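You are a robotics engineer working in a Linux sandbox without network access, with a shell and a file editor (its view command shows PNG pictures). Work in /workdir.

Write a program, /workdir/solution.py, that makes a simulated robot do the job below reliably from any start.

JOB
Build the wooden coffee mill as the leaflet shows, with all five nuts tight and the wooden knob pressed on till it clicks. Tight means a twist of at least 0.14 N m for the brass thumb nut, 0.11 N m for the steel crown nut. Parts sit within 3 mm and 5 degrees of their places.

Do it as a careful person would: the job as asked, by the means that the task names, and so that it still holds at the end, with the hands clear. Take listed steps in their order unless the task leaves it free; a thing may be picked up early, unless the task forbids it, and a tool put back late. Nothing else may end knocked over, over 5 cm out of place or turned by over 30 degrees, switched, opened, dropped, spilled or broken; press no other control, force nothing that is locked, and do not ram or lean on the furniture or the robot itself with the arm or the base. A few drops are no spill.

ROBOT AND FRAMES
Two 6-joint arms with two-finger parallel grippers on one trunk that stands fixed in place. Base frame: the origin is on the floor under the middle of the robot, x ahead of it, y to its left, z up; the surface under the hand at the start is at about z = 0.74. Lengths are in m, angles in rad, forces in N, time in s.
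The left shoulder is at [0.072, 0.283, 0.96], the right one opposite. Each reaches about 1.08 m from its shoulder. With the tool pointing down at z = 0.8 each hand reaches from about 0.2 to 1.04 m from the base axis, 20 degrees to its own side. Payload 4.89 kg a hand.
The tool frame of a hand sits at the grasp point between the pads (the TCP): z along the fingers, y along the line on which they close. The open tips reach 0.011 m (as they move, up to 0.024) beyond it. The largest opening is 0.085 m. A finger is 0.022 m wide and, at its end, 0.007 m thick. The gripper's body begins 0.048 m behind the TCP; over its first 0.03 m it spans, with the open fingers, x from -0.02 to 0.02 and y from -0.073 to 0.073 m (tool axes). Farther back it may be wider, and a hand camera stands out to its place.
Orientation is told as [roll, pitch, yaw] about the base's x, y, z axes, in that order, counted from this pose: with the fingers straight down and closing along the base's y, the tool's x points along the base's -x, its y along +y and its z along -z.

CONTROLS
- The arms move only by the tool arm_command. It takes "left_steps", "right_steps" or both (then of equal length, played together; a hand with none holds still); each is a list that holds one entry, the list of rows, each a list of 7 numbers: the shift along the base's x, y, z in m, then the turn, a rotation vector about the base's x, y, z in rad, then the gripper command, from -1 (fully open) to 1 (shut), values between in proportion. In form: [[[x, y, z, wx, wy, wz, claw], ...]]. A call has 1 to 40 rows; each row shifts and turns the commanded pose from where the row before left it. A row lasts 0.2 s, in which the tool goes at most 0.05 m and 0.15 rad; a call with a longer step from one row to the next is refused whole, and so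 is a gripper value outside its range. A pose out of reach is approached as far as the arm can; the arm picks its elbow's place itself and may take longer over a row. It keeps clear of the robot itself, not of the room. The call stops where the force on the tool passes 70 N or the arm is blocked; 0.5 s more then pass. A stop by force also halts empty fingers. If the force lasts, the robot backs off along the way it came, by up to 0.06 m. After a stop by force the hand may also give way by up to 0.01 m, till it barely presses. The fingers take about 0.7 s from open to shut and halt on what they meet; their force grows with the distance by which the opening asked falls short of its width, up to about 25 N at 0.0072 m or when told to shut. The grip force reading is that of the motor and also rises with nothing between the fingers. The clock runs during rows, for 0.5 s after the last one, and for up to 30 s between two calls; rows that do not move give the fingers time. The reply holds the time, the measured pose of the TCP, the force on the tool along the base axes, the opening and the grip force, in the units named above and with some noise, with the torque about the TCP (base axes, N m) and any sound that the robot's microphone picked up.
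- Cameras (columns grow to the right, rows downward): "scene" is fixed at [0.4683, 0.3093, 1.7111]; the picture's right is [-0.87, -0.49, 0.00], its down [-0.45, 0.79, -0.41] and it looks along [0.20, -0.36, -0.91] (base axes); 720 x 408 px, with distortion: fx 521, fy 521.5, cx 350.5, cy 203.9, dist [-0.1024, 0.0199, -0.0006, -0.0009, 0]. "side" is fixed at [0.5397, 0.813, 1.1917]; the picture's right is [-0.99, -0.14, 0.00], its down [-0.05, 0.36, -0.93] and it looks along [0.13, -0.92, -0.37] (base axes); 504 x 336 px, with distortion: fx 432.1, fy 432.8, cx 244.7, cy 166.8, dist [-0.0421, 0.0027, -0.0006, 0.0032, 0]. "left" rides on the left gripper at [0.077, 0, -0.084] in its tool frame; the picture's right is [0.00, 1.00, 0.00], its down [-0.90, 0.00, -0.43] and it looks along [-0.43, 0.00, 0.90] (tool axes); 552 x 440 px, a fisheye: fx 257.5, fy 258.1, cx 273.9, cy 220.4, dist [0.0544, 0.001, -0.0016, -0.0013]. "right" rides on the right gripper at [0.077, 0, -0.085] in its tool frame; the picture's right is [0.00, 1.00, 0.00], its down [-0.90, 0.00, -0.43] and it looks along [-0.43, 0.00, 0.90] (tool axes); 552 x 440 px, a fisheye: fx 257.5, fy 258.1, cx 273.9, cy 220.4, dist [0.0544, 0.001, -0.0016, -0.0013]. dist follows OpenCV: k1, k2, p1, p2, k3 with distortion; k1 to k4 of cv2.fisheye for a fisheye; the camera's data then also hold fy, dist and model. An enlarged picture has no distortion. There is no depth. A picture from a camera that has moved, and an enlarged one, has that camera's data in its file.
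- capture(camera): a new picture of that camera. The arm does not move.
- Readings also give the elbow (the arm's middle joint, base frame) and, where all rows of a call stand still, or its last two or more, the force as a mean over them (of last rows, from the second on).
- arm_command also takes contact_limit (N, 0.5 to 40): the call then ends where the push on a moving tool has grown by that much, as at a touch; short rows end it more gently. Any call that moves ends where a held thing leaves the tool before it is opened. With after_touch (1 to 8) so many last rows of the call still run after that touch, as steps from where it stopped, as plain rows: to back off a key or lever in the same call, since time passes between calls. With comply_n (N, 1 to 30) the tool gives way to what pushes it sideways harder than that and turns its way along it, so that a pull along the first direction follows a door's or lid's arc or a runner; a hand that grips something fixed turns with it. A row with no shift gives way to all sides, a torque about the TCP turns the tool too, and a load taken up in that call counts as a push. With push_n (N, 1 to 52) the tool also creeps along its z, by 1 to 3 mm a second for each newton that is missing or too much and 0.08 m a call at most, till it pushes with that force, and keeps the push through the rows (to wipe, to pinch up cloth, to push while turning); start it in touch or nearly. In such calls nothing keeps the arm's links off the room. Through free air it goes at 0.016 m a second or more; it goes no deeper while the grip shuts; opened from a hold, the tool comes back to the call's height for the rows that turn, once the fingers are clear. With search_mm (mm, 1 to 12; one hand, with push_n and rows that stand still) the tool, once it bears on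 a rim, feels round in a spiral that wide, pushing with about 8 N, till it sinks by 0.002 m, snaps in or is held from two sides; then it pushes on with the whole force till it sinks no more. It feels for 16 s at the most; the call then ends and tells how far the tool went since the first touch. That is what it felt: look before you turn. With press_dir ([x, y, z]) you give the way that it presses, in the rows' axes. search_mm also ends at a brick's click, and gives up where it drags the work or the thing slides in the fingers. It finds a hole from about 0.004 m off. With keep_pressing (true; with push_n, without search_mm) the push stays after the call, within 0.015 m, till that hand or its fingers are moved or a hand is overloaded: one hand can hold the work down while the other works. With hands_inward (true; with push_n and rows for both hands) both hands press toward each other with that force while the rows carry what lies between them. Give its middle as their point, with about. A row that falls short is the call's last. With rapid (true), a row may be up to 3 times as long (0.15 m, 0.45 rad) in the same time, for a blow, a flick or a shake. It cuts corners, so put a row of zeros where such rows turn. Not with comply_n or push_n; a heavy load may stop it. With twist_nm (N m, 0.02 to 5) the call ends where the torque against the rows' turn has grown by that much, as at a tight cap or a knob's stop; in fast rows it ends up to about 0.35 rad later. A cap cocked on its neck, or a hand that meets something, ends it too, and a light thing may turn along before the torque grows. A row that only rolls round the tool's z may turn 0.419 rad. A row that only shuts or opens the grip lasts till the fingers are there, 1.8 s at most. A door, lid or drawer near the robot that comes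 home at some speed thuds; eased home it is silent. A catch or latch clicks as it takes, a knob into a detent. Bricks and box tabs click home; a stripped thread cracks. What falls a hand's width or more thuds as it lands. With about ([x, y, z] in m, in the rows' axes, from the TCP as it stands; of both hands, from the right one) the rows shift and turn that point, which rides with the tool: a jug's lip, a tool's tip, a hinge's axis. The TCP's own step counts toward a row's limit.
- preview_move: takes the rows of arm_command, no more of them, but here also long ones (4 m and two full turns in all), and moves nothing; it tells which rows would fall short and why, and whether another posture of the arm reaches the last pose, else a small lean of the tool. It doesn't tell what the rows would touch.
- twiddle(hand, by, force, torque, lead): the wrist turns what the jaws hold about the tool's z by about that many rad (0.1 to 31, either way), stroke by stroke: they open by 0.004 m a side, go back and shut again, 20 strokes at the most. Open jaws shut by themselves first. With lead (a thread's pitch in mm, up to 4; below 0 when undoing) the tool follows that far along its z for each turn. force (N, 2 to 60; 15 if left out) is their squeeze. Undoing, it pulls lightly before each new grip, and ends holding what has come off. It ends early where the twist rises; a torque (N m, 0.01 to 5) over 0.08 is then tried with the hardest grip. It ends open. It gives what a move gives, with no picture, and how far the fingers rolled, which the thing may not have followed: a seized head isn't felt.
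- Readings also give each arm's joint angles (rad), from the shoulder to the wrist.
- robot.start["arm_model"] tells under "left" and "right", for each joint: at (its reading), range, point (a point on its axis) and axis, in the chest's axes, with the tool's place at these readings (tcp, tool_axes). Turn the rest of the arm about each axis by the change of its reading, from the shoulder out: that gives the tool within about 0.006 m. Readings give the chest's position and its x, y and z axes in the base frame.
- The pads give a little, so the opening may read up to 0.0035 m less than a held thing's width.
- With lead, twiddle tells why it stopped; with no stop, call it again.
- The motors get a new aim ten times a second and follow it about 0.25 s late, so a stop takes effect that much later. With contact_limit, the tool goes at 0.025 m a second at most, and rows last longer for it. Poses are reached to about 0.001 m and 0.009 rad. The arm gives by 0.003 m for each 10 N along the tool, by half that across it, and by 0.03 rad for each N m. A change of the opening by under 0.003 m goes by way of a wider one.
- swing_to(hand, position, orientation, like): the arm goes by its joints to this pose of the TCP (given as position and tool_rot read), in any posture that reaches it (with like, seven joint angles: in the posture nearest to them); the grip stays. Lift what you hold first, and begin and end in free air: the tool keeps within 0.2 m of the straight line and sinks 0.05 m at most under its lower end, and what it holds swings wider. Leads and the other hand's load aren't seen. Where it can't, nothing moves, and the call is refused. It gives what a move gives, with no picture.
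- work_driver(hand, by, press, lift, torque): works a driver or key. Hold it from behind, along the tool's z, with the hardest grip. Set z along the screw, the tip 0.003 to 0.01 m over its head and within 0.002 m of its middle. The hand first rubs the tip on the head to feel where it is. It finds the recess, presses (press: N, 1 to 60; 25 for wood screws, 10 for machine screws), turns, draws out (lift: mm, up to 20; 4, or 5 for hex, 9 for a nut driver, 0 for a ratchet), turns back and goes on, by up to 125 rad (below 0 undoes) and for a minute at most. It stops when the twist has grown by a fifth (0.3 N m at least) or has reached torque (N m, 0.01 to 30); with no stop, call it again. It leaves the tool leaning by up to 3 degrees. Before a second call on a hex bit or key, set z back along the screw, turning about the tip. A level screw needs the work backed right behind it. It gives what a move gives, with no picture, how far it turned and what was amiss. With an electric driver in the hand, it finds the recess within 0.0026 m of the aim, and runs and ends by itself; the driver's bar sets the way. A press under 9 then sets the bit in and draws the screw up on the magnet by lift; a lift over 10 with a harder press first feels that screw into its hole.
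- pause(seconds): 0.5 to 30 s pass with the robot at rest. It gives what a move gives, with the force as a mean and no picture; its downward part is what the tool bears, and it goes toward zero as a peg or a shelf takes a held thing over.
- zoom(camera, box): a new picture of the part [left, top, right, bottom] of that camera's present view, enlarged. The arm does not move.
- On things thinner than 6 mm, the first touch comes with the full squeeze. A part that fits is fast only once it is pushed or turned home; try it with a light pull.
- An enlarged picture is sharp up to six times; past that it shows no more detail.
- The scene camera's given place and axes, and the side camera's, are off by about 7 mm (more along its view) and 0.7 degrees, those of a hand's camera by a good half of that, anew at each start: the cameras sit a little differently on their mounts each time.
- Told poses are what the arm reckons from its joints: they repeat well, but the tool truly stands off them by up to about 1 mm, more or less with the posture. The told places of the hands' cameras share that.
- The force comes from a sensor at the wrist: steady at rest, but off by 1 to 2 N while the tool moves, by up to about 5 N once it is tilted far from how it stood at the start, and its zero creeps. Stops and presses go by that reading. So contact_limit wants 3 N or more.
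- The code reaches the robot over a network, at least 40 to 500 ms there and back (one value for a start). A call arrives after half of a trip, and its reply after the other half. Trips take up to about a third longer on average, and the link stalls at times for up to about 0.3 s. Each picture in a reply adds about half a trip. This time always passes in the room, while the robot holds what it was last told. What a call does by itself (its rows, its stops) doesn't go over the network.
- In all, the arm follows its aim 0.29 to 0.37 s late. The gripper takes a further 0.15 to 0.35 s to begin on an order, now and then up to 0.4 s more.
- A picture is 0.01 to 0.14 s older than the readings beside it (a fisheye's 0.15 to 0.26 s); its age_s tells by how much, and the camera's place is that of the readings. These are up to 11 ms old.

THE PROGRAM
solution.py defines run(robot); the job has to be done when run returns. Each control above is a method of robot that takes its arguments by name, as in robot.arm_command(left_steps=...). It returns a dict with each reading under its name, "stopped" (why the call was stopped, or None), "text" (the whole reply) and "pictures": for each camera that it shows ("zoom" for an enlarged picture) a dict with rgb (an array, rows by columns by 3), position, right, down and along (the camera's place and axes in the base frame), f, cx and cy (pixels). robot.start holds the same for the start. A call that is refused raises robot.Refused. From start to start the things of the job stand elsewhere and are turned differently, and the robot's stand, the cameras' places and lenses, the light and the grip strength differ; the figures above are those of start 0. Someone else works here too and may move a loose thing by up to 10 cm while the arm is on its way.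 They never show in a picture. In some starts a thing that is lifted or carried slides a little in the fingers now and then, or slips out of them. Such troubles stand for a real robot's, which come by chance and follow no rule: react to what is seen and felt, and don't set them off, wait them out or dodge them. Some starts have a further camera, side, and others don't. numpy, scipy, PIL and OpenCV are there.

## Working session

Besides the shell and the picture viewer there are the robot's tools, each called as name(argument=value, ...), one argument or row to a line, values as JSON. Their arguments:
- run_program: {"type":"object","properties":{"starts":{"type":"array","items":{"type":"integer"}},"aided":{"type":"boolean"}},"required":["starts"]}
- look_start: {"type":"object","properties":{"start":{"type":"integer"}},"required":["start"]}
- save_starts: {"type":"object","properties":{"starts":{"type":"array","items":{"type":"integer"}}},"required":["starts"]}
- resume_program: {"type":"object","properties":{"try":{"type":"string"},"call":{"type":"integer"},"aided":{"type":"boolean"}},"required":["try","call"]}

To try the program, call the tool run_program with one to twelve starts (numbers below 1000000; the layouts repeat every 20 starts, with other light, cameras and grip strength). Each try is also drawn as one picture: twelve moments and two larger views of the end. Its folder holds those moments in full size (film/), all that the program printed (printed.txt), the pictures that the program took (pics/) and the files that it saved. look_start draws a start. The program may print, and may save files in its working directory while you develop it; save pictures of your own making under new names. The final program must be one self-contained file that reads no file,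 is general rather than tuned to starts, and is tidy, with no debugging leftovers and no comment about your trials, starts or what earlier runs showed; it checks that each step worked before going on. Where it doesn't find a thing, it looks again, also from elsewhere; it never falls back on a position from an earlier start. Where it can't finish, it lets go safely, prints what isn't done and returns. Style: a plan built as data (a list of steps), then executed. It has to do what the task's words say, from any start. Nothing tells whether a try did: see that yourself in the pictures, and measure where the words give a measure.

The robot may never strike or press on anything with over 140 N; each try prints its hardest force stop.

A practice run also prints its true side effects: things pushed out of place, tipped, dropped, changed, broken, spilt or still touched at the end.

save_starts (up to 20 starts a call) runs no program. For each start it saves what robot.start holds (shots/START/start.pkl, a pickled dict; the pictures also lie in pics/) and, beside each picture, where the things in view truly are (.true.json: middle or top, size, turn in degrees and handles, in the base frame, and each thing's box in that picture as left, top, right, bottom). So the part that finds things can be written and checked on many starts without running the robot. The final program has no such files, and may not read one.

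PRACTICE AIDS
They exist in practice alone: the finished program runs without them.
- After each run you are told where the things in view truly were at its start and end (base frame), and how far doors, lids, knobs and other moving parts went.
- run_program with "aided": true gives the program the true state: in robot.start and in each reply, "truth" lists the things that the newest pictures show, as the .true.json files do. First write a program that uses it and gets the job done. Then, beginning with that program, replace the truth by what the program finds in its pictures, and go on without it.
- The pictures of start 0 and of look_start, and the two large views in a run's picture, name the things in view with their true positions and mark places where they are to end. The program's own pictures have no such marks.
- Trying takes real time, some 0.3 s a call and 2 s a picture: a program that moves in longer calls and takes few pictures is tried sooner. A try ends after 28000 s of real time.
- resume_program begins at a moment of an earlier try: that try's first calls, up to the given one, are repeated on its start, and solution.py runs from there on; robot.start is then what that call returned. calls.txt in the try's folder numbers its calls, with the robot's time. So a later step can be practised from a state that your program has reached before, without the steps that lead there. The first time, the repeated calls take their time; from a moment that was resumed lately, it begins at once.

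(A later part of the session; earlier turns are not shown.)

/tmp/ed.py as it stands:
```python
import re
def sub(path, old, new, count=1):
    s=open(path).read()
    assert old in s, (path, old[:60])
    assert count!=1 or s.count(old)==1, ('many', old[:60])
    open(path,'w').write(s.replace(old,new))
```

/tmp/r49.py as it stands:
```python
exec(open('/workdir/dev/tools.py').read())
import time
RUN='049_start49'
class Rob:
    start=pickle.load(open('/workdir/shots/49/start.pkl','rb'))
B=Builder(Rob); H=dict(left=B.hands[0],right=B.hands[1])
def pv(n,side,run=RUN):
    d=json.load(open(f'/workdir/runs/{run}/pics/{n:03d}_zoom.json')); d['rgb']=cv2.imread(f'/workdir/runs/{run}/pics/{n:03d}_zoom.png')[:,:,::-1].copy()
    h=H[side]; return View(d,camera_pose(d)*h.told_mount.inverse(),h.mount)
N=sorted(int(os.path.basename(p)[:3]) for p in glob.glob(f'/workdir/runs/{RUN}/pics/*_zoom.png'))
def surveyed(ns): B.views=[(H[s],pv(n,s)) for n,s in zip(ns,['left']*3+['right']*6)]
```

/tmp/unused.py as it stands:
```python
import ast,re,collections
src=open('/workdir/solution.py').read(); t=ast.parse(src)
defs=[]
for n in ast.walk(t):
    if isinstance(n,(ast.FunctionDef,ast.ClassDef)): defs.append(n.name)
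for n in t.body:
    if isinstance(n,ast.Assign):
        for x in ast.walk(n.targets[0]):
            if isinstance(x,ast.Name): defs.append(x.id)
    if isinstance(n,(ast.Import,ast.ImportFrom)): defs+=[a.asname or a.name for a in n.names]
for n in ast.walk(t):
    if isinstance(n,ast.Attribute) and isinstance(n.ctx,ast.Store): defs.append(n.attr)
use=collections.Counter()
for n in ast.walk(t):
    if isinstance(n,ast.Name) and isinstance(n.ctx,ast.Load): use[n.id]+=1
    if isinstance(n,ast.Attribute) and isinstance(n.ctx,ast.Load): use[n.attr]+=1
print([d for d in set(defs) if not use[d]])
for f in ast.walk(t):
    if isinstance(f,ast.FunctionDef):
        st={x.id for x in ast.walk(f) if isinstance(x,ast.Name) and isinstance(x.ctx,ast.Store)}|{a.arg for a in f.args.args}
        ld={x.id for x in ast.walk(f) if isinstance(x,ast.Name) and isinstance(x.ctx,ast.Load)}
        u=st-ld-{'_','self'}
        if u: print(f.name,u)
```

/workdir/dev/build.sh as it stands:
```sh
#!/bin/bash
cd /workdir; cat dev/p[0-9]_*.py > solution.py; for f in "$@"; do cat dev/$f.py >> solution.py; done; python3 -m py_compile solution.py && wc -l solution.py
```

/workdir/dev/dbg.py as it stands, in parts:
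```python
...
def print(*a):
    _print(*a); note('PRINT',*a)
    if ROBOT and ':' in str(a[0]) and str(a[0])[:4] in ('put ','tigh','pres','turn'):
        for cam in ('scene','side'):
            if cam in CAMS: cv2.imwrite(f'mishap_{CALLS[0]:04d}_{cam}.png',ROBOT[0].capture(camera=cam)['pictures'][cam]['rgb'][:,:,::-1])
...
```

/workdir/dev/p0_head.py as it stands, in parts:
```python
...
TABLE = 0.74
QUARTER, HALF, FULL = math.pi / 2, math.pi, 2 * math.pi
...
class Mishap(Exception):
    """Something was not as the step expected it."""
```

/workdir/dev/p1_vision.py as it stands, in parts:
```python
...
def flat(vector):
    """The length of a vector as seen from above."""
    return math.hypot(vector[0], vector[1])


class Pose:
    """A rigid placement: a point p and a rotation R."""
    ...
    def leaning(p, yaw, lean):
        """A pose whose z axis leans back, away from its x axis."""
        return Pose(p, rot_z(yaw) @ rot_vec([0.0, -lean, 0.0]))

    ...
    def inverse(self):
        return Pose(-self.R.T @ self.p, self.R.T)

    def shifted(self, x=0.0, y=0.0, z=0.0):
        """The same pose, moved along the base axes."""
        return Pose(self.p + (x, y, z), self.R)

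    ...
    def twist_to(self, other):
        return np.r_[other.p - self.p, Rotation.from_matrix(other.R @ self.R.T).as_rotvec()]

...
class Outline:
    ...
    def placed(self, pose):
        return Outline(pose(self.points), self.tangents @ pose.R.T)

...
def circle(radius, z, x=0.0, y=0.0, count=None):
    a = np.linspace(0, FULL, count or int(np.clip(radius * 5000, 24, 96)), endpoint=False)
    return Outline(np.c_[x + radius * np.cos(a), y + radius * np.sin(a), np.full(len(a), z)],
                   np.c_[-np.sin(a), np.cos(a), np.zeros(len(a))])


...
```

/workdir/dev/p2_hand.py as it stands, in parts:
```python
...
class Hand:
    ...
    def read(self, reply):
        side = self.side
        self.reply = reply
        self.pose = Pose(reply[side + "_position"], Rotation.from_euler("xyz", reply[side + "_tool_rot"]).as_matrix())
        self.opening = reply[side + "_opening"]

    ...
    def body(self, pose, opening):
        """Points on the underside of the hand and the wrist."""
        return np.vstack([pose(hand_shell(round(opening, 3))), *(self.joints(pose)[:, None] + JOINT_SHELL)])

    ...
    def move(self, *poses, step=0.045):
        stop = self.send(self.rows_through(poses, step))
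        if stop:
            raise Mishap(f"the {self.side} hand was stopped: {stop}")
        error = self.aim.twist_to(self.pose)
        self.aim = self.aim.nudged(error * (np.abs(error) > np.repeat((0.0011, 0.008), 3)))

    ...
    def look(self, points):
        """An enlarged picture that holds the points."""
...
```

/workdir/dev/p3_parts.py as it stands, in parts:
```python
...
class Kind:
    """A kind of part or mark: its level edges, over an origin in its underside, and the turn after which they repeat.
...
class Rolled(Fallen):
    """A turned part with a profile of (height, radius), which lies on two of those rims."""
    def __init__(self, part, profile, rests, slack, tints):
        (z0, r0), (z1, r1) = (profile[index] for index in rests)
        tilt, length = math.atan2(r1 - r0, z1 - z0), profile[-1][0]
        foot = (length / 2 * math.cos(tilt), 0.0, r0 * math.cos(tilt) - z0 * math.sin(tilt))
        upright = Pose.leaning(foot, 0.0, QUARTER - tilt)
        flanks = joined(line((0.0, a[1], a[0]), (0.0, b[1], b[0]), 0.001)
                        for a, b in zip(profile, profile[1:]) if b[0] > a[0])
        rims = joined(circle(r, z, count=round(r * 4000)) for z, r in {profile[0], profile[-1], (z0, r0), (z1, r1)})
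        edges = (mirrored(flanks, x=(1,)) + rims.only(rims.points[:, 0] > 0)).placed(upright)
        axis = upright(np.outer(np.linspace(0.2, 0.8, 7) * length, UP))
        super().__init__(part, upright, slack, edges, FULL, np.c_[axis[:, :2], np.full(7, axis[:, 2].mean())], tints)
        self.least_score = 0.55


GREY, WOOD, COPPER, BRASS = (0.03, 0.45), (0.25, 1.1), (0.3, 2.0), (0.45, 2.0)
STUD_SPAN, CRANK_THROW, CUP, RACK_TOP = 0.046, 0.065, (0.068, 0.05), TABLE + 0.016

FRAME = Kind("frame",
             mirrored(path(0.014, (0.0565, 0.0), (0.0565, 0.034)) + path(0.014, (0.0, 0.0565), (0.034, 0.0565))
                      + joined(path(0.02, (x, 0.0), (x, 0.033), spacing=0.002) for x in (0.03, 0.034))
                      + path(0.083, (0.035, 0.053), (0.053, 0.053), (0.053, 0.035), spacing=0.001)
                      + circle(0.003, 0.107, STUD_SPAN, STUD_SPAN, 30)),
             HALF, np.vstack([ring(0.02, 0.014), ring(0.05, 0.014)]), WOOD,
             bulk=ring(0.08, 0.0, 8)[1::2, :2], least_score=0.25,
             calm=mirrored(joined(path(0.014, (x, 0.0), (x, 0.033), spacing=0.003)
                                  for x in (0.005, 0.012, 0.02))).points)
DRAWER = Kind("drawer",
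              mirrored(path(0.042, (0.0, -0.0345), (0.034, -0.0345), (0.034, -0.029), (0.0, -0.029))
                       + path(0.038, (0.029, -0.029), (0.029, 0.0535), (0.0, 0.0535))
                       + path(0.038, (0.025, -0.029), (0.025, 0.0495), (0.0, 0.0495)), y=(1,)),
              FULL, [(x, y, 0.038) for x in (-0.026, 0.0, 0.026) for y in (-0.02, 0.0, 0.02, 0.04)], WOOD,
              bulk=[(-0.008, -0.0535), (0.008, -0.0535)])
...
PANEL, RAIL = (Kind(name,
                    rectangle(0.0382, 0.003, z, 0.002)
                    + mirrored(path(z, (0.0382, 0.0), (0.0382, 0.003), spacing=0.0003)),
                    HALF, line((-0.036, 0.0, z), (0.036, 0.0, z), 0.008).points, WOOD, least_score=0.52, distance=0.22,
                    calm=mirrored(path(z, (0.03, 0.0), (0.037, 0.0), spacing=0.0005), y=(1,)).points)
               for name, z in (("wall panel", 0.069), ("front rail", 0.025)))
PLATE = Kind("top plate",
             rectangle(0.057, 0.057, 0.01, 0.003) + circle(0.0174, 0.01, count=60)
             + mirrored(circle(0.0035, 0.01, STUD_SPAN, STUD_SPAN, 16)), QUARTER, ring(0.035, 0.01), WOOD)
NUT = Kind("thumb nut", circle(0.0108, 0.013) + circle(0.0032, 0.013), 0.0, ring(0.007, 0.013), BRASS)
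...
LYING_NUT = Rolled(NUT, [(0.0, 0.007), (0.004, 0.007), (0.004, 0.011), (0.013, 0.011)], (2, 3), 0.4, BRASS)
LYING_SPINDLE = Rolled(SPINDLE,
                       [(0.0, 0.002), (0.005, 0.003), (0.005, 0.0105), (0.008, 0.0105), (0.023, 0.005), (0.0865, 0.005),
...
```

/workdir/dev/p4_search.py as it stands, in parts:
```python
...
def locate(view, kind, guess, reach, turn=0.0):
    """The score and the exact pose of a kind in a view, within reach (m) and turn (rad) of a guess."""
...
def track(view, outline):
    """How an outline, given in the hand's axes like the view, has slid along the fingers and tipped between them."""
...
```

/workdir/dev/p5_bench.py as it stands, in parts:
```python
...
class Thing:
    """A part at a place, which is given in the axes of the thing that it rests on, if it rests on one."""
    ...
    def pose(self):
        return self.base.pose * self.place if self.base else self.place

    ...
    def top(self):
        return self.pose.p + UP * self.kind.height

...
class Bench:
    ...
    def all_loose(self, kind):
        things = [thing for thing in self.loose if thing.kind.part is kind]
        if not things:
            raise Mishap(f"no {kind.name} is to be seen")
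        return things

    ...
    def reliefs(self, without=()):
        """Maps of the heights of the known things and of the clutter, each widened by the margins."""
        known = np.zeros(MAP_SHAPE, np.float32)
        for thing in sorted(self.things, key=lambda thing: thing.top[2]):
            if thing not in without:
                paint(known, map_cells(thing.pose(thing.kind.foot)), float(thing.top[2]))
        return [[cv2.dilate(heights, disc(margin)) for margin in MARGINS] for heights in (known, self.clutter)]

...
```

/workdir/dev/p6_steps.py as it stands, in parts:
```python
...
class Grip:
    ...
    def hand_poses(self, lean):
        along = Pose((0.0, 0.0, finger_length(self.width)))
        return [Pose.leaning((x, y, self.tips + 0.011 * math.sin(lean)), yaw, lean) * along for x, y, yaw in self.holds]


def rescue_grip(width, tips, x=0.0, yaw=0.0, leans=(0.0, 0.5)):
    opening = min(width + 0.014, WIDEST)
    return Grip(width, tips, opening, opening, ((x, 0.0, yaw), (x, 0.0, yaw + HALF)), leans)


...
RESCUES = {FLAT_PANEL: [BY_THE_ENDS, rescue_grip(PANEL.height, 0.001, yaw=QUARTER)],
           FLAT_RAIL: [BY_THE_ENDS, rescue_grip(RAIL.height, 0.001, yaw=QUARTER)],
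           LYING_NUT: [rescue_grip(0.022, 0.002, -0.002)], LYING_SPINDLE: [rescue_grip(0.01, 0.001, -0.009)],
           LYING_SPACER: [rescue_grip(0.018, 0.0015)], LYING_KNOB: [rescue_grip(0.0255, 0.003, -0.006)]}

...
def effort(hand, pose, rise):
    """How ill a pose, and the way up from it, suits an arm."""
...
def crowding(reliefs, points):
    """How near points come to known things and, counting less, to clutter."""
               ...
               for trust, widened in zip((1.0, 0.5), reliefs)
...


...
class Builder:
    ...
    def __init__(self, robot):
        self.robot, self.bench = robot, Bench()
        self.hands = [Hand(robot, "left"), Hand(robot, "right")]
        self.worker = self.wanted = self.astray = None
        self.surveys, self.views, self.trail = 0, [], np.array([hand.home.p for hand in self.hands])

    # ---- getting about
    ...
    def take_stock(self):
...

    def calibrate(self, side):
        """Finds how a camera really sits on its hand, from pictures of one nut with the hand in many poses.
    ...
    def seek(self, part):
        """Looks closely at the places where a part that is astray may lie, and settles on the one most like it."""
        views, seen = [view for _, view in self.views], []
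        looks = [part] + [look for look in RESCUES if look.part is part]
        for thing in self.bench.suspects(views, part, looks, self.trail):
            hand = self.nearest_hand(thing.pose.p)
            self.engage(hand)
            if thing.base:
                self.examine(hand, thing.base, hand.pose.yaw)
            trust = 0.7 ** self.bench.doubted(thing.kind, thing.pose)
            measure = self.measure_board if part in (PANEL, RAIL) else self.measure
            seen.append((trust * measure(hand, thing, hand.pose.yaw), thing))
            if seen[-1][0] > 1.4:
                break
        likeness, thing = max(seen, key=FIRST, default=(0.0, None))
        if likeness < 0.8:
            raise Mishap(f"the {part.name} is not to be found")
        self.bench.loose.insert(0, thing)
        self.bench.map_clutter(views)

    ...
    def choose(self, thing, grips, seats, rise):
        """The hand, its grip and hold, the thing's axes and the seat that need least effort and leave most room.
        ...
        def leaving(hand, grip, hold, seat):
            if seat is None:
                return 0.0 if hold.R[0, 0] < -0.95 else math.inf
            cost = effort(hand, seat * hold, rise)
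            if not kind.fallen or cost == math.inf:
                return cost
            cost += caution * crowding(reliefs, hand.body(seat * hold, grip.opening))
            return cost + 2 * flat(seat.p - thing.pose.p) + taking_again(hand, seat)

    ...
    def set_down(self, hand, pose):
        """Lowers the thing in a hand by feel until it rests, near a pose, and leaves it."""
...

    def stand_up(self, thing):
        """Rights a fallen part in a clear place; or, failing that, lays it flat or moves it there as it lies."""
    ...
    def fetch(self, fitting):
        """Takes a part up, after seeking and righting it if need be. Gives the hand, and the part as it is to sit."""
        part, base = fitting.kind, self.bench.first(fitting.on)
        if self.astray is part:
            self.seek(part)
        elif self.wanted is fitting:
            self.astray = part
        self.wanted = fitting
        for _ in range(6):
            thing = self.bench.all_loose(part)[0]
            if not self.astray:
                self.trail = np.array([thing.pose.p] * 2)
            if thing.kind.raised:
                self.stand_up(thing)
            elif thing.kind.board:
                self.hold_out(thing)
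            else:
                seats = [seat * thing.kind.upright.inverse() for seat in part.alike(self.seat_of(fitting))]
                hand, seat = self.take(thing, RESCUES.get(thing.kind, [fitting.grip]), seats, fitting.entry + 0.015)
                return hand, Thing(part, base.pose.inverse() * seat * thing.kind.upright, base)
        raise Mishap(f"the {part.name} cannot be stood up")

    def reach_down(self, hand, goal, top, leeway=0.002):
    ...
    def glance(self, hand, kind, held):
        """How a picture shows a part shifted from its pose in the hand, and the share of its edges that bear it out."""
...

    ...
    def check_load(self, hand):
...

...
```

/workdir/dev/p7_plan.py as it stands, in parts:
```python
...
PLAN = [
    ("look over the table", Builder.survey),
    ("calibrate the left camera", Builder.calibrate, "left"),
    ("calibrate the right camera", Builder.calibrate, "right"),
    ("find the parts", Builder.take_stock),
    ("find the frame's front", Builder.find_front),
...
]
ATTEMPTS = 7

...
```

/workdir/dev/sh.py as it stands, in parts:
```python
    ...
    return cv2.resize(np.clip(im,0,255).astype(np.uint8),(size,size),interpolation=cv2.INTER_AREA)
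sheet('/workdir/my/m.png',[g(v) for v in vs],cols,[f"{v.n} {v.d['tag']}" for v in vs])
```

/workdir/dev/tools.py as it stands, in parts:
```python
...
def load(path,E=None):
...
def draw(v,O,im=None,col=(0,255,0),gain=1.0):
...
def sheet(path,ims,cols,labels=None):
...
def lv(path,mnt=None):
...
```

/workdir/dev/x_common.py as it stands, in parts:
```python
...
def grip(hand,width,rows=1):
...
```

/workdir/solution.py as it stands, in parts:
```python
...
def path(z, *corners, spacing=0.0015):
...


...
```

```bash
cd /workdir; mkdir -p bak5; cp dev/p[0-9]_*.py bak5/; python3 - <<'E'
exec(open('/tmp/ed.py').read())
sub('dev/p3_parts.py','''        self.least_score = 0.55


GREY,''','''        self.least_score = 0.55


class Upturned(Fallen):
    """A turned part that stands on its head, and is first to be laid on its side."""

    def __init__(self, lying, edges):
        part = lying.part
        side = Pose.leaning((0.0, 0.0, part.height), 0.0, HALF) * lying.upright.inverse()
        super().__init__(lying, side, 0.2, edges, 0.0, part.skin, part.tints)

    alike = Kind.alike


GREY,''')
sub('dev/p3_parts.py','''LYING_SPINDLE = Rolled(''','''UPTURNED_NUT = Upturned(LYING_NUT, circle(0.0108, 0.009) + circle(0.007, 0.013) + circle(0.0038, 0.013))
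LYING_SPINDLE = Rolled(''')
sub('dev/p6_steps.py','''           LYING_NUT: [rescue_grip(0.022, 0.002, -0.002)], LYING_SPINDLE: [rescue_grip(0.01, 0.001, -0.009)],
''','''           LYING_NUT: [rescue_grip(0.022, 0.002, -0.002), rescue_grip(NUT.height, 0.003, yaw=QUARTER)],
           UPTURNED_NUT: [rescue_grip(0.022, 0.001, 0.003)], LYING_SPINDLE: [rescue_grip(0.01, 0.001, -0.009)],
''')
sub('dev/p6_steps.py','''[look for look in RESCUES if look.part is part]''','''[look for look in RESCUES if look.righted is part]''')
sub('dev/p6_steps.py','''            cost = effort(hand, seat * hold, rise)
''','''            cost = effort(hand, seat * hold, rise) if abs((seat * hold).R[2, 1]) < 0.8 else math.inf
''')
sub('dev/p6_steps.py','''        self.worker = self.wanted = self.astray = None
''','''        self.worker = self.wanted = self.astray = None
        self.strayed = set()
''')
sub('dev/p6_steps.py','''        if self.astray is part:
            self.seek(part)
''','''        if self.astray is part:
            self.strayed.add(part)
            self.seek(part)
''')
sub('dev/p6_steps.py','''        for _ in range(6):
            thing = self.bench.all_loose(part)[0]''','''        for _ in range(8):
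            thing = self.bench.all_loose(part)[0]''')
sub('dev/p6_steps.py','''                return hand, Thing(part, base.pose.inverse() * seat * thing.kind.upright, base)
        raise Mishap(f"the {part.name} cannot be stood up")
''','''                if not (part is NUT and part in self.strayed and self.holds_upturned(hand)):
                    return hand, Thing(part, base.pose.inverse() * seat * thing.kind.upright, base)
                self.set_down(hand, thing.pose)
                self.bench.loose.insert(0, Thing(UPTURNED_NUT, thing.pose))
        raise Mishap(f"the {part.name} cannot be stood up")

    def holds_upturned(self, hand):
        """Lifts a nut into clear view, and tells whether its collar is on top."""
        hand.move(hand.aim.shifted(z=0.04))
        self.check_load(hand)
        upturned, upright = (self.glance(hand, kind, hand.load.held)[1] for kind in (UPTURNED_NUT, NUT))
        return upturned > upright + 0.1
''')
sub('dev/p7_plan.py','ATTEMPTS = 7','ATTEMPTS = 10')
E
cat > /tmp/r64.py <<'E'
exec(open('/tmp/r49.py').read().replace('049_start49','053_start64').replace('shots/49','shots/64'))
def calib(side,ns):
    hand=H[side]; it=iter(ns); hand.look=lambda *a: pv(next(it),side); B.hover=lambda *a: None; B.engage=lambda *a: None
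    B.calibrate(side); print(side,hand.told_mount.twist_to(hand.mount)*1000); del hand.look, B.hover, B.engage
B.surveys=1; surveyed(N[:9]); B.take_stock(); calib('left',N[9:18]); calib('right',N[18:27])
hand=H['right']; G=PLAN[11][2].grip; ims=[]
for n in (383,427,474,516):
    v=pv(n,'right'); lean=math.acos(min(1,v.hand_pose.R[2,2])); held=G.hand_poses(lean if lean>0.05 else 0)[0].inverse(); v.camera=hand.mount
    r=[track(v,k.fine.placed(held)) for k in (UPTURNED_NUT,NUT)]; print(n,round(lean,2),[(round(s,2),(p.p[2]*1000).round(1)) for p,s in r])
    for (p,s),k in zip(r,(UPTURNED_NUT,NUT)): im=draw(v,k.fine.placed(p*held),col=(255,0,0)); ims.append(cv2.resize(im,None,fx=370/max(im.shape),fy=370/max(im.shape),interpolation=cv2.INTER_AREA))
sheet('/workdir/my/m.png',ims,4)
for n in (412,414,500,502):
    v=pv(n,'right'); s,p=locate(v,UPTURNED_NUT,Pose((0.811,-0.32,TABLE)),0.014); print(n,round(s/0.45,2),p.p)
B.take_stock(); B.worker=hand
B.bench.loose=[t for t in B.bench.loose if t.kind not in(PLATE,DRAWER,PANEL,RAIL) and flat(t.pose.p-(0.709,-0.32,0))>0.02]
def take(thing,grips,seats,rise):
    t0=time.time(); hand,grip,hold,pose,seat=B.choose(thing,grips,seats,rise); B.bench.loose.remove(thing)
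    print(hand.side,grip.width,(pose*hold).p,(pose*hold).R[:,2].round(2),'crowd',round(crowding(B.bench.reliefs((thing,)),hand.body(pose*hold,grip.opening)),1),'seat',seat.p,(seat*hold).R[:,2].round(2),'lowest',round(hand.body(seat*hold,grip.width)[:,2].min()-TABLE,4),round(time.time()-t0,1)); return hand,seat
B.take=take; B.set_down=lambda *a:None
v=pv(554,'right'); s,p=locate(v,LYING_NUT,Pose((0.812,-0.329,TABLE)),0.014,HALF); print(s,p.p,p.yaw)
for t in (Thing(UPTURNED_NUT,Pose((0.811,-0.32,TABLE))),Thing(LYING_NUT,p)):
    B.bench.loose.insert(0,t); print('--')
    while B.bench.loose[0].kind.raised:
        B.stand_up(B.bench.loose[0]); x=B.bench.loose[0]; print('  ->',type(x.kind).__name__,x.pose.p,round(x.pose.yaw,2))
    B.bench.loose.pop(0)
E
cat > /tmp/u1.py <<'E'
exec(open('/workdir/dev/tools.py').read())
import re
G=PLAN[11][2].grip
for d in sorted(glob.glob('/workdir/runs/0[23]*/log.txt'))[::-1]:
    out=[]; step=None
    for l in open(d):
        if '=====' in l: step=l
        m=re.match(r'\s+track v(\d+)',l)
        if m and step and 'put thumb' in step:
            v=lv(d[:-7]+f'v{int(m[1]):04d}.pkl'); lean=math.acos(min(1,v.hand_pose.R[2,2])); held=G.hand_poses(lean if lean>0.05 else 0)[0].inverse(); v.camera=Pose(v.d['mp'],v.d['mR'])
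            out.append('%.2f/%.2f'%tuple(track(v,k.fine.placed(held))[1] for k in (UPTURNED_NUT,NUT)))
    if out: print(d[14:25],*out,flush=True)
E
timeout 70 python3 /tmp/u1.py > /tmp/o2 & timeout 150 python3 /tmp/r64.py; wait; cat /tmp/o2
```

```text
left [-0.4872  0.5807 -5.8465 -2.3891  3.455  -3.5143]
right [-0.5765 -2.2429  6.8737  0.5977  0.4939  1.6957]
383 0.0 [(0.38, np.float64(5.2)), (0.9, np.float64(0.0))]
427 0.0 [(0.8, np.float64(2.4)), (0.69, np.float64(-1.6))]
474 0.0 [(0.4, np.float64(5.0)), (0.86, np.float64(0.3))]
516 0.0 [(0.76, np.float64(-0.0)), (0.65, np.float64(-3.7))]
412 1.65 [ 0.8113 -0.3187  0.74  ]
414 1.57 [ 0.8111 -0.3187  0.74  ]
500 1.59 [ 0.8109 -0.3192  0.74  ]
502 1.62 [ 0.8108 -0.3193  0.74  ]
0.7033528089523315 [ 0.8129 -0.3314  0.74  ] -0.11353744533916373
--
right 0.022 [ 0.8118 -0.3229  0.7651] [0. 0. 1.] crowd 1.5 seat [ 0.71  -0.288  0.74 ] [0. 0. 1.] lowest 0.001 0.4
  -> Upturned [ 0.71  -0.288  0.74 ] 0.0
right 0.022 [ 0.7015 -0.288   0.7674] [-0.48  0.    0.88] crowd 0.0 seat [ 0.7217 -0.2134  0.7495] [0.38 0.66 0.64] lowest -0.0006 0.6
  -> Rolled [ 0.726 -0.206  0.74 ] 1.05
right 0.022 [ 0.7192 -0.2177  0.7684] [-0.24 -0.42  0.88] crowd 0.7 seat [ 0.6833 -0.172   0.7417] [0.62 0.   0.78] lowest -0.0005 1.1
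  -> Kind [ 0.696 -0.172  0.74 ] 0.0
--
right 0.013 [ 0.8129 -0.3314  0.7673] [0. 0. 1.] crowd 2.7 seat [ 0.708 -0.332  0.74 ] [0. 0. 1.] lowest 0.003 0.2
  -> Rolled [ 0.708 -0.332  0.74 ] 0.0
right 0.022 [ 0.6945 -0.332   0.7684] [-0.48  0.    0.88] crowd 0.0 seat [ 0.697  -0.3383  0.7417] [0.54 0.31 0.78] lowest -0.0005 0.5
  -> Kind [ 0.708 -0.332  0.74 ] 0.52
039_start58 0.55/0.97 0.54/0.98 0.44/1.00 0.45/0.97 0.40/0.85 0.43/0.87 0.53/0.96 0.52/0.96
038_start52 0.46/1.00 0.51/1.00 0.48/0.89 0.49/0.91 0.36/0.89 0.50/0.91 0.47/0.89 0.42/0.88 0.43/0.87
037_start21 0.51/0.94 0.46/0.90 0.46/0.87 0.39/0.81 0.49/0.90 0.47/0.87 0.48/0.88 0.58/0.99 0.55/0.96
036_start36 0.44/0.98 0.46/1.00 0.51/0.95 0.54/0.95 0.56/0.93 0.59/0.93 0.46/0.89 0.44/0.45
032_start20 0.50/0.98 0.48/0.96 0.45/0.88 0.46/0.87 0.46/0.85 0.46/0.87 0.48/1.00 0.48/0.98
```

View /workdir/my/m.png

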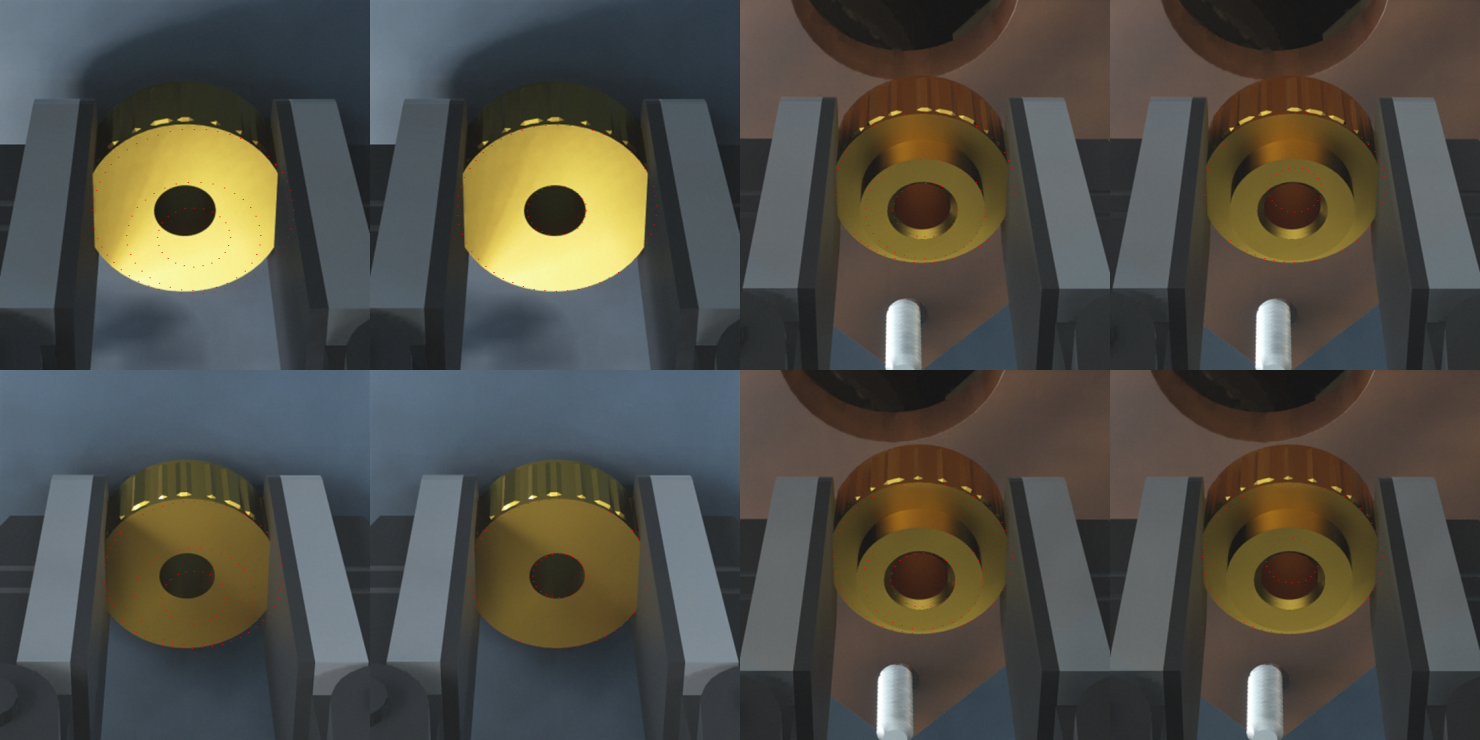

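```bash
cd /workdir; grep -n "holds_upturned" -A22 dev/p*.py | head -120; ls dev bak4 bak5
```

```text
dev/p6_steps.py:495:                if not (part is NUT and part in self.strayed and self.holds_upturned(hand)):
dev/p6_steps.py-496-                    return hand, Thing(part, base.pose.inverse() * seat * thing.kind.upright, base)
dev/p6_steps.py-497-                self.set_down(hand, thing.pose)
dev/p6_steps.py-498-                self.bench.loose.insert(0, Thing(UPTURNED_NUT, thing.pose))
dev/p6_steps.py-499-        raise Mishap(f"the {part.name} cannot be stood up")
dev/p6_steps.py-500-
dev/p6_steps.py:501:    def holds_upturned(self, hand):
dev/p6_steps.py-502-        """Lifts a nut into clear view, and tells whether its collar is on top."""
dev/p6_steps.py-503-        hand.move(hand.aim.shifted(z=0.04))
dev/p6_steps.py-504-        self.check_load(hand)
dev/p6_steps.py-505-        upturned, upright = (self.glance(hand, kind, hand.load.held)[1] for kind in (UPTURNED_NUT, NUT))
dev/p6_steps.py-506-        return upturned > upright + 0.1
dev/p6_steps.py-507-
dev/p6_steps.py-508-    def reach_down(self, hand, goal, top, leeway=0.002):
dev/p6_steps.py-509-        """Brings open fingers down to a pose, by feel where anything is near. They may stop short by the leeway."""
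dev/p6_steps.py-510-        over = goal.at_height(min(top + finger_length(hand.opening) + 0.005, goal.p[2] + 0.045))
dev/p6_steps.py-511-        self.travel(hand, over.at_height(max(over.p[2], self.clear_height(hand, [goal])[0] - 0.01)))
dev/p6_steps.py-512-        if hand.aim.p[2] < over.p[2] + 0.006 or not hand.feel(UP * (over.p[2] - hand.aim.p[2]), 4, 0.005):
dev/p6_steps.py-513-            hand.settle(over, np.zeros((1, 3)), 0.0006)
dev/p6_steps.py-514-            if not hand.feel(UP * (goal.p[2] - hand.aim.p[2]), 4, 0.005):
dev/p6_steps.py-515-                return
dev/p6_steps.py-516-        if hand.pose.p[2] > goal.p[2] + leeway:
dev/p6_steps.py-517-            hand.shunned.append(goal)
dev/p6_steps.py-518-            raise Mishap("the fingers came down on something")
dev/p6_steps.py-519-        hand.move(hand.aim.shifted(z=0.001))
dev/p6_steps.py-520-
dev/p6_steps.py-521-    def glance(self, hand, kind, held):
dev/p6_steps.py-522-        """How a picture shows a part shifted from its pose in the hand, and the share of its edges that bear it out."""
dev/p6_steps.py-523-        outline = kind.fine.placed(held)
bak4:
final1.py
final2.py
final3.py
final4.py
p0_head.py
p1_vision.py
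p2_hand.py
p3_parts.py
p4_search.py
p5_bench.py
p6_steps.py
p7_plan.py

bak5:
p0_head.py
p1_vision.py
p2_hand.py
p3_parts.py
p4_search.py
p5_bench.py
p6_steps.py
p7_plan.py

dev:
F0.pkl
build.sh
cal0.pkl
cal_an.py
cand0.pkl
cand10.pkl
cfg.py
cfg_45.py
cfg_drops.py
cfg_drops2.py
cfg_early.py
cfg_slip.py
cfg_test.py
dbg.py
end.py
geo1.py
geo2.py
geo3.py
geo4.py
lg.sh
lib0.py
mock.py
mont.py
notes.sh
off.py
p0_head.py
p1_vision.py
p2_hand.py
p3_parts.py
p4_search.py
p5_bench.py
p6_steps.py
p7_plan.py
pairs.py
s45.pkl
sh.py
t.py
t2.py
t_survey.py
tools.py
truth.py
x1.py
x10.py
x2.py
x3.py
x4.py
x5.py
x6.py
x7.py
x8.py
x9.py
x_common.py
```

```bash
cd /workdir; for f in dev/p*; do b=$(basename $f); if [ -f bak5/$b ]; then diff -u bak5/$b $f; fi; done
```

```text
--- bak5/p3_parts.py	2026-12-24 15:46:00.006020244 +0000
+++ dev/p3_parts.py	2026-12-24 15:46:00.025898609 +0000
@@ -113,6 +113,17 @@
         self.least_score = 0.55
 
 
+class Upturned(Fallen):
+    """A turned part that stands on its head, and is first to be laid on its side."""
+
+    def __init__(self, lying, edges):
+        part = lying.part
+        side = Pose.leaning((0.0, 0.0, part.height), 0.0, HALF) * lying.upright.inverse()
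+        super().__init__(lying, side, 0.2, edges, 0.0, part.skin, part.tints)
+
+    alike = Kind.alike
+
+
 GREY, WOOD, COPPER, BRASS = (0.03, 0.45), (0.25, 1.1), (0.3, 2.0), (0.45, 2.0)
 STUD_SPAN, CRANK_THROW, CUP, RACK_TOP = 0.046, 0.065, (0.068, 0.05), TABLE + 0.016
 
@@ -174,6 +185,7 @@
 
 FLAT_PANEL, FLAT_RAIL = FlatBoard(PANEL), FlatBoard(RAIL)
 LYING_NUT = Rolled(NUT, [(0.0, 0.007), (0.004, 0.007), (0.004, 0.011), (0.013, 0.011)], (2, 3), 0.4, BRASS)
+UPTURNED_NUT = Upturned(LYING_NUT, circle(0.0108, 0.009) + circle(0.007, 0.013) + circle(0.0038, 0.013))
 LYING_SPINDLE = Rolled(SPINDLE,
                        [(0.0, 0.002), (0.005, 0.003), (0.005, 0.0105), (0.008, 0.0105), (0.023, 0.005), (0.0865, 0.005),
                         (0.0865, 0.004), (0.0975, 0.004), (0.0975, 0.003), (0.109, 0.003)], (3, 5), None, GREY)
--- bak5/p6_steps.py	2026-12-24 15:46:00.006162524 +0000
+++ dev/p6_steps.py	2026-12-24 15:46:00.027254299 +0000
@@ -36,7 +36,8 @@
 BY_THE_ENDS = rescue_grip(0.0764, 0.001, yaw=HALF, leans=(0.0, 0.2, 0.5))
 RESCUES = {FLAT_PANEL: [BY_THE_ENDS, rescue_grip(PANEL.height, 0.001, yaw=QUARTER)],
            FLAT_RAIL: [BY_THE_ENDS, rescue_grip(RAIL.height, 0.001, yaw=QUARTER)],
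-           LYING_NUT: [rescue_grip(0.022, 0.002, -0.002)], LYING_SPINDLE: [rescue_grip(0.01, 0.001, -0.009)],
+           LYING_NUT: [rescue_grip(0.022, 0.002, -0.002), rescue_grip(NUT.height, 0.003, yaw=QUARTER)],
+           UPTURNED_NUT: [rescue_grip(0.022, 0.001, 0.003)], LYING_SPINDLE: [rescue_grip(0.01, 0.001, -0.009)],
            LYING_SPACER: [rescue_grip(0.018, 0.0015)], LYING_KNOB: [rescue_grip(0.0255, 0.003, -0.006)]}
 
 
@@ -124,6 +125,7 @@
         self.robot, self.bench = robot, Bench()
         self.hands = [Hand(robot, "left"), Hand(robot, "right")]
         self.worker = self.wanted = self.astray = None
+        self.strayed = set()
         self.surveys, self.views, self.trail = 0, [], np.array([hand.home.p for hand in self.hands])
 
     # ---- getting about
@@ -273,7 +275,7 @@
     def seek(self, part):
         """Looks closely at the places where a part that is astray may lie, and settles on the one most like it."""
         views, seen = [view for _, view in self.views], []
-        looks = [part] + [look for look in RESCUES if look.part is part]
+        looks = [part] + [look for look in RESCUES if look.righted is part]
         for thing in self.bench.suspects(views, part, looks, self.trail):
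             hand = self.nearest_hand(thing.pose.p)
             self.engage(hand)
@@ -358,7 +360,7 @@
         def leaving(hand, grip, hold, seat):
             if seat is None:
                 return 0.0 if hold.R[0, 0] < -0.95 else math.inf
-            cost = effort(hand, seat * hold, rise)
+            cost = effort(hand, seat * hold, rise) if abs((seat * hold).R[2, 1]) < 0.8 else math.inf
             if not kind.fallen or cost == math.inf:
                 return cost
             cost += caution * crowding(reliefs, hand.body(seat * hold, grip.opening))
@@ -474,11 +476,12 @@
         """Takes a part up, after seeking and righting it if need be. Gives the hand, and the part as it is to sit."""
         part, base = fitting.kind, self.bench.first(fitting.on)
         if self.astray is part:
+            self.strayed.add(part)
             self.seek(part)
         elif self.wanted is fitting:
             self.astray = part
         self.wanted = fitting
-        for _ in range(6):
+        for _ in range(8):
             thing = self.bench.all_loose(part)[0]
             if not self.astray:
                 self.trail = np.array([thing.pose.p] * 2)
@@ -489,9 +492,19 @@
             else:
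                 seats = [seat * thing.kind.upright.inverse() for seat in part.alike(self.seat_of(fitting))]
                 hand, seat = self.take(thing, RESCUES.get(thing.kind, [fitting.grip]), seats, fitting.entry + 0.015)
-                return hand, Thing(part, base.pose.inverse() * seat * thing.kind.upright, base)
+                if not (part is NUT and part in self.strayed and self.holds_upturned(hand)):
+                    return hand, Thing(part, base.pose.inverse() * seat * thing.kind.upright, base)
+                self.set_down(hand, thing.pose)
+                self.bench.loose.insert(0, Thing(UPTURNED_NUT, thing.pose))
         raise Mishap(f"the {part.name} cannot be stood up")
 
+    def holds_upturned(self, hand):
+        """Lifts a nut into clear view, and tells whether its collar is on top."""
+        hand.move(hand.aim.shifted(z=0.04))
+        self.check_load(hand)
+        upturned, upright = (self.glance(hand, kind, hand.load.held)[1] for kind in (UPTURNED_NUT, NUT))
+        return upturned > upright + 0.1
+
     def reach_down(self, hand, goal, top, leeway=0.002):
         """Brings open fingers down to a pose, by feel where anything is near. They may stop short by the leeway."""
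         over = goal.at_height(min(top + finger_length(hand.opening) + 0.005, goal.p[2] + 0.045))
--- bak5/p7_plan.py	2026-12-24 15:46:00.006215824 +0000
+++ dev/p7_plan.py	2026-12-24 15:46:00.027452680 +0000
@@ -62,7 +62,7 @@
     ("turn the crank to the side", Builder.turn_crank, CROWN_SCREWING),
     ("stand clear", Builder.stand_clear),
 ]
-ATTEMPTS = 7
+ATTEMPTS = 10
 
 
 def perform(builder, title, action, *arguments):
```

```bash
cd /workdir; python3 - <<'E'
import sys; sys.path.insert(0,'/tmp')
from ed import sub
sub('dev/p6_steps.py', "return upturned > upright + 0.1", "return upturned > max(0.55, upright - 0.1)")
E
dev/build.sh; awk 'length>120' solution.py; python3 /tmp/unused.py; (time timeout 200 python3 dev/mock.py 7 | tail -8); sed -n 335,475p dev/p6_steps.py
```

```text
1892 solution.py
['__len__', '__mul__', '__add__', 'run', '__call__']
right_way_round {'view'}
7 t=1285 calls=485 pics=145 rrrlrrrrrrrlrrrrrrr [('r', 0.0, 0.0, np.float64(1.4), np.float64(0.1), 'drawer'), ('r', 0.12, 0.6, np.float64(2.0), np.float64(0.0), 'wall panel'), ('r', 0.3, 0.8, np.float64(2.0), np.float64(0.2), 'wall panel'), ('l', 0.12, 0.5, np.float64(0.3), np.float64(0.1), 'wall panel'), ('r', 0.0, 0.5, np.float64(1.7), np.float64(0.2), 'front rail'), ('r', 0.2, 0.5, np.float64(0.2), np.float64(0.0), 'thumb nut')] ['the spindle in look off 0.00 h 0.22', 'thumb nut 3 on its stud look off 0.00 h 0.23']
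        return Pose((*pose.p[:2], thing.pose.p[2]), pose.R if turned else guess.R)

    # ---- taking and mounting

    def seat_of(self, fitting):
        seat = self.bench.first(fitting.on).pose * fitting.seat
        return Pose.level(seat.p, self.other(self.nearest_hand(seat.p)).sign * QUARTER) if fitting.sideways else seat

    def choose(self, thing, grips, seats, rise):
        """The hand, its grip and hold, the thing's axes and the seat that need least effort and leave most room.

        A seat of None stands for the other hand, to which a board is held out by its ends with the camera under it.
        """
        kind, reliefs = thing.kind, self.bench.reliefs((thing, thing.base))
        caution = 2 if kind.fallen else 1

        def taking(hand, grip, pose):
            return effort(hand, pose, 0.05) + caution * crowding(reliefs, hand.body(pose, grip.opening))

        @functools.lru_cache(maxsize=None)
        def taking_again(hand, seat):
            if kind.board and (seat * kind.middle).R[2, 2] > 0.99:
                return 7 + taking(hand, BY_THE_ENDS, seat * kind.middle * BY_THE_ENDS.hand_poses(0.0)[0])
            return 14 + taking(hand, grips[0], seat * grips[0].hand_poses(0.5)[0]) if seat.R[2, 2] > 0.99 else 0.0

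        def leaving(hand, grip, hold, seat):
            if seat is None:
                return 0.0 if hold.R[0, 0] < -0.95 else math.inf
            cost = effort(hand, seat * hold, rise) if abs((seat * hold).R[2, 1]) < 0.8 else math.inf
            if not kind.fallen or cost == math.inf:
                return cost
            cost += caution * crowding(reliefs, hand.body(seat * hold, grip.opening))
            return cost + 2 * flat(seat.p - thing.pose.p) + taking_again(hand, seat)

        options = []
        for hand, grip in itertools.product([hand for hand in self.hands if not hand.load], grips):
            for lean, hold in ((lean, hold) for lean in grip.leans for hold in grip.hand_poses(lean)):
                cost, pose = min(((taking(hand, grip, way * hold), way) for way in kind.alike(thing.pose)), key=FIRST)
                cost += 2 * (lean > 0) + 8 * lean + 40 * overhang(kind, hold.inverse())
                options.append((cost + 0.4 * (hand is not self.worker), hand, grip, hold, pose))
        least, choice = math.inf, None
        for cost, hand, grip, hold, pose in sorted(options, key=FIRST):
            for seat in seats:
                total = cost + leaving(hand, grip, hold, seat) if cost < least else math.inf
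                if total < least:
                    least, choice = total, (hand, grip, hold, pose, seat)
        if not choice:
            raise Mishap(f"the {kind.name} is out of reach")
        return choice

    def take(self, thing, grips, seats, rise):
        """Takes a thing up for one of the seats. Gives the hand that holds it, and that seat."""
        measured_by, fallen = [], thing.kind.fallen
        for _ in range(12):
            hand, grip, hold, pose, seat = self.choose(thing, grips, seats, rise)
            self.engage(hand)
            if hand not in measured_by:
                for each in filter(None, (thing.base, thing)):
                    self.examine(hand, each, (pose * hold).yaw)
                measured_by.append(hand)
            elif not fallen or all(hand.reaches(place * hold) for place in (pose, seat) if place):
                break
        else:
            raise Mishap(f"the {thing.kind.name} is out of reach")
        thing.put(pose)
        hand.set_opening(grip.opening)
        self.reach_down(hand, pose * hold, max(thing.top[2] + 0.003, TABLE + 0.04), 0.025 if fallen else 0.002)
        if thing.base:
            self.straighten(hand, thing)
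        hand.set_opening(grip.width - 0.008 if fallen else 0.0)
        if not hand.holds(grip.width):
            hand.set_opening(grip.opening)
            self.bench.doubts.append((thing.kind, thing.pose.p))
            raise Mishap(f"the fingers did not close on the {thing.kind.name}")
        hand.set_opening(0.0)
        seen, due = hand.pose.inverse() * thing.pose, hold.inverse()
        pitch = math.atan2(seen.R[0, 2], seen.R[2, 2]) - math.atan2(due.R[0, 2], due.R[2, 2])
        held = Pose((seen.p[0], due.p[1], seen.p[2]), rot_vec([0.0, pitch, 0.0]) @ due.R)
        bias, support = self.glance(hand, thing.kind, held)
        if support > 0.65 and abs(bias.p[2]) > 0.0035 and not fallen:
            hand.set_opening(grip.opening)
            raise Mishap(f"the {thing.kind.name} was gripped off its middle")
        hand.load = Load(thing, grip, held, bias if support > 0.45 else Pose())
        self.bench.loose.remove(thing)
        if self.other(hand).load:
            self.other(hand).load, hand.load.thing = None, self.bench.next_in_rack(thing.kind)[0]
            self.withdraw(self.other(hand))
        hand.move(hand.aim.shifted(z=0.025), step=0.01)
        self.check_load(hand)
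        return hand, seat

    def straighten(self, hand, thing):
        """Brings open fingers, and with them a part that leans in the rack, over the middle of its slot."""
        way = min(thing.base.pose(IN_THE_RACK[thing.kind]) - thing.pose.p, key=flat)
        shift = hand.pose.R[:, 1] * (hand.pose.R[:, 1] @ way)
        if flat(shift) > 0.003:
            hand.move(hand.aim.shifted(*shift), step=0.005)
            thing.put(thing.pose.shifted(*shift))

    def set_down(self, hand, pose):
        """Lowers the thing in a hand by feel until it rests, near a pose, and leaves it."""
        goal = pose * hand.load.held.inverse()
        self.travel(hand, goal.shifted(z=0.045))
        hand.settle(goal.shifted(z=0.03), hand.load.held.p[None], 0.0005)
        hand.feel((0.0, 0.0, -0.03 - OVERTRAVEL), 4, 0.002)
        self.let_go(hand)

    def stand_up(self, thing):
        """Rights a fallen part in a clear place; or, failing that, lays it flat or moves it there as it lies."""
        kind, places = thing.kind, [Pose.level(point, yaw) for point in self.bench.clearings(thing) for yaw in ANY_TURN]
        if not places:
            raise Mishap(f"there is no room to stand the {kind.name} up")
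        seats = [place * kind.raised for place in places]
        seats += [place * kind.middle.inverse() for place in places if kind.board and kind.righted is kind.part]
        seats += [place for place in places if kind in RESCUES and abs(place.yaw) < 1.1]
        hand, seat = self.take(thing, rescues(kind), seats, 0.05)
        self.set_down(hand, seat)
        outcome, ends = kind.righted, seat * kind.upright
        if kind.board and ends.R[2, 2] < 0.8:
            outcome, ends = kind.board, seat * kind.middle
        left = Thing(outcome, Pose.level(ends.p, ends.yaw)) if ends.R[2, 2] > 0.8 else Thing(kind, seat)
        self.bench.loose.insert(0, left)

    def hold_out(self, thing):
        """Holds a flat board upright for the other hand; or first moves it as it lies, where it is easier to take."""
        places = [Pose.level(point, yaw) for point in self.bench.clearings(thing) for yaw in ANY_TURN]
        hand, place = self.take(thing, rescues(thing.kind), [None] + places, 0.05)
        if place:
            self.set_down(hand, place)
            self.bench.loose.insert(0, Thing(thing.kind, place))
            return
        shown = [Pose.level(MEETING_POINT, side - 0.5 * hand.sign) for side in (QUARTER, -QUARTER)]
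        goal = min((pose * hand.load.upright.inverse() for pose in shown), key=lambda pose: pose.R[0, 2])
        goal = goal.at_height(max(goal.p[2], *self.clear_height(hand, [goal])))
        self.travel(hand, Pose.level(goal.p, goal.yaw))
        hand.move(goal)
        self.check_load(hand)
        upright = hand.pose * hand.load.upright
        self.bench.loose.insert(0, Thing(thing.kind.part, Pose.level(upright.p, upright.yaw)))

    def fetch(self, fitting):
real	0m8.216s
user	0m7.521s
sys	0m0.826s
```

```bash
cd /workdir; cp solution.py bak4/final5.py; mkdir -p bak6; cp dev/p?_*.py bak6/; grep -n "print(\|open(\|imwrite\|pickle\|truth" solution.py
```

```text
1881:            print(f"{title}: {trouble}")
1890:            print("Not done:", "; ".join(title for title, *_ in PLAN[index:]))
1892:    print("The coffee mill is built.")
```

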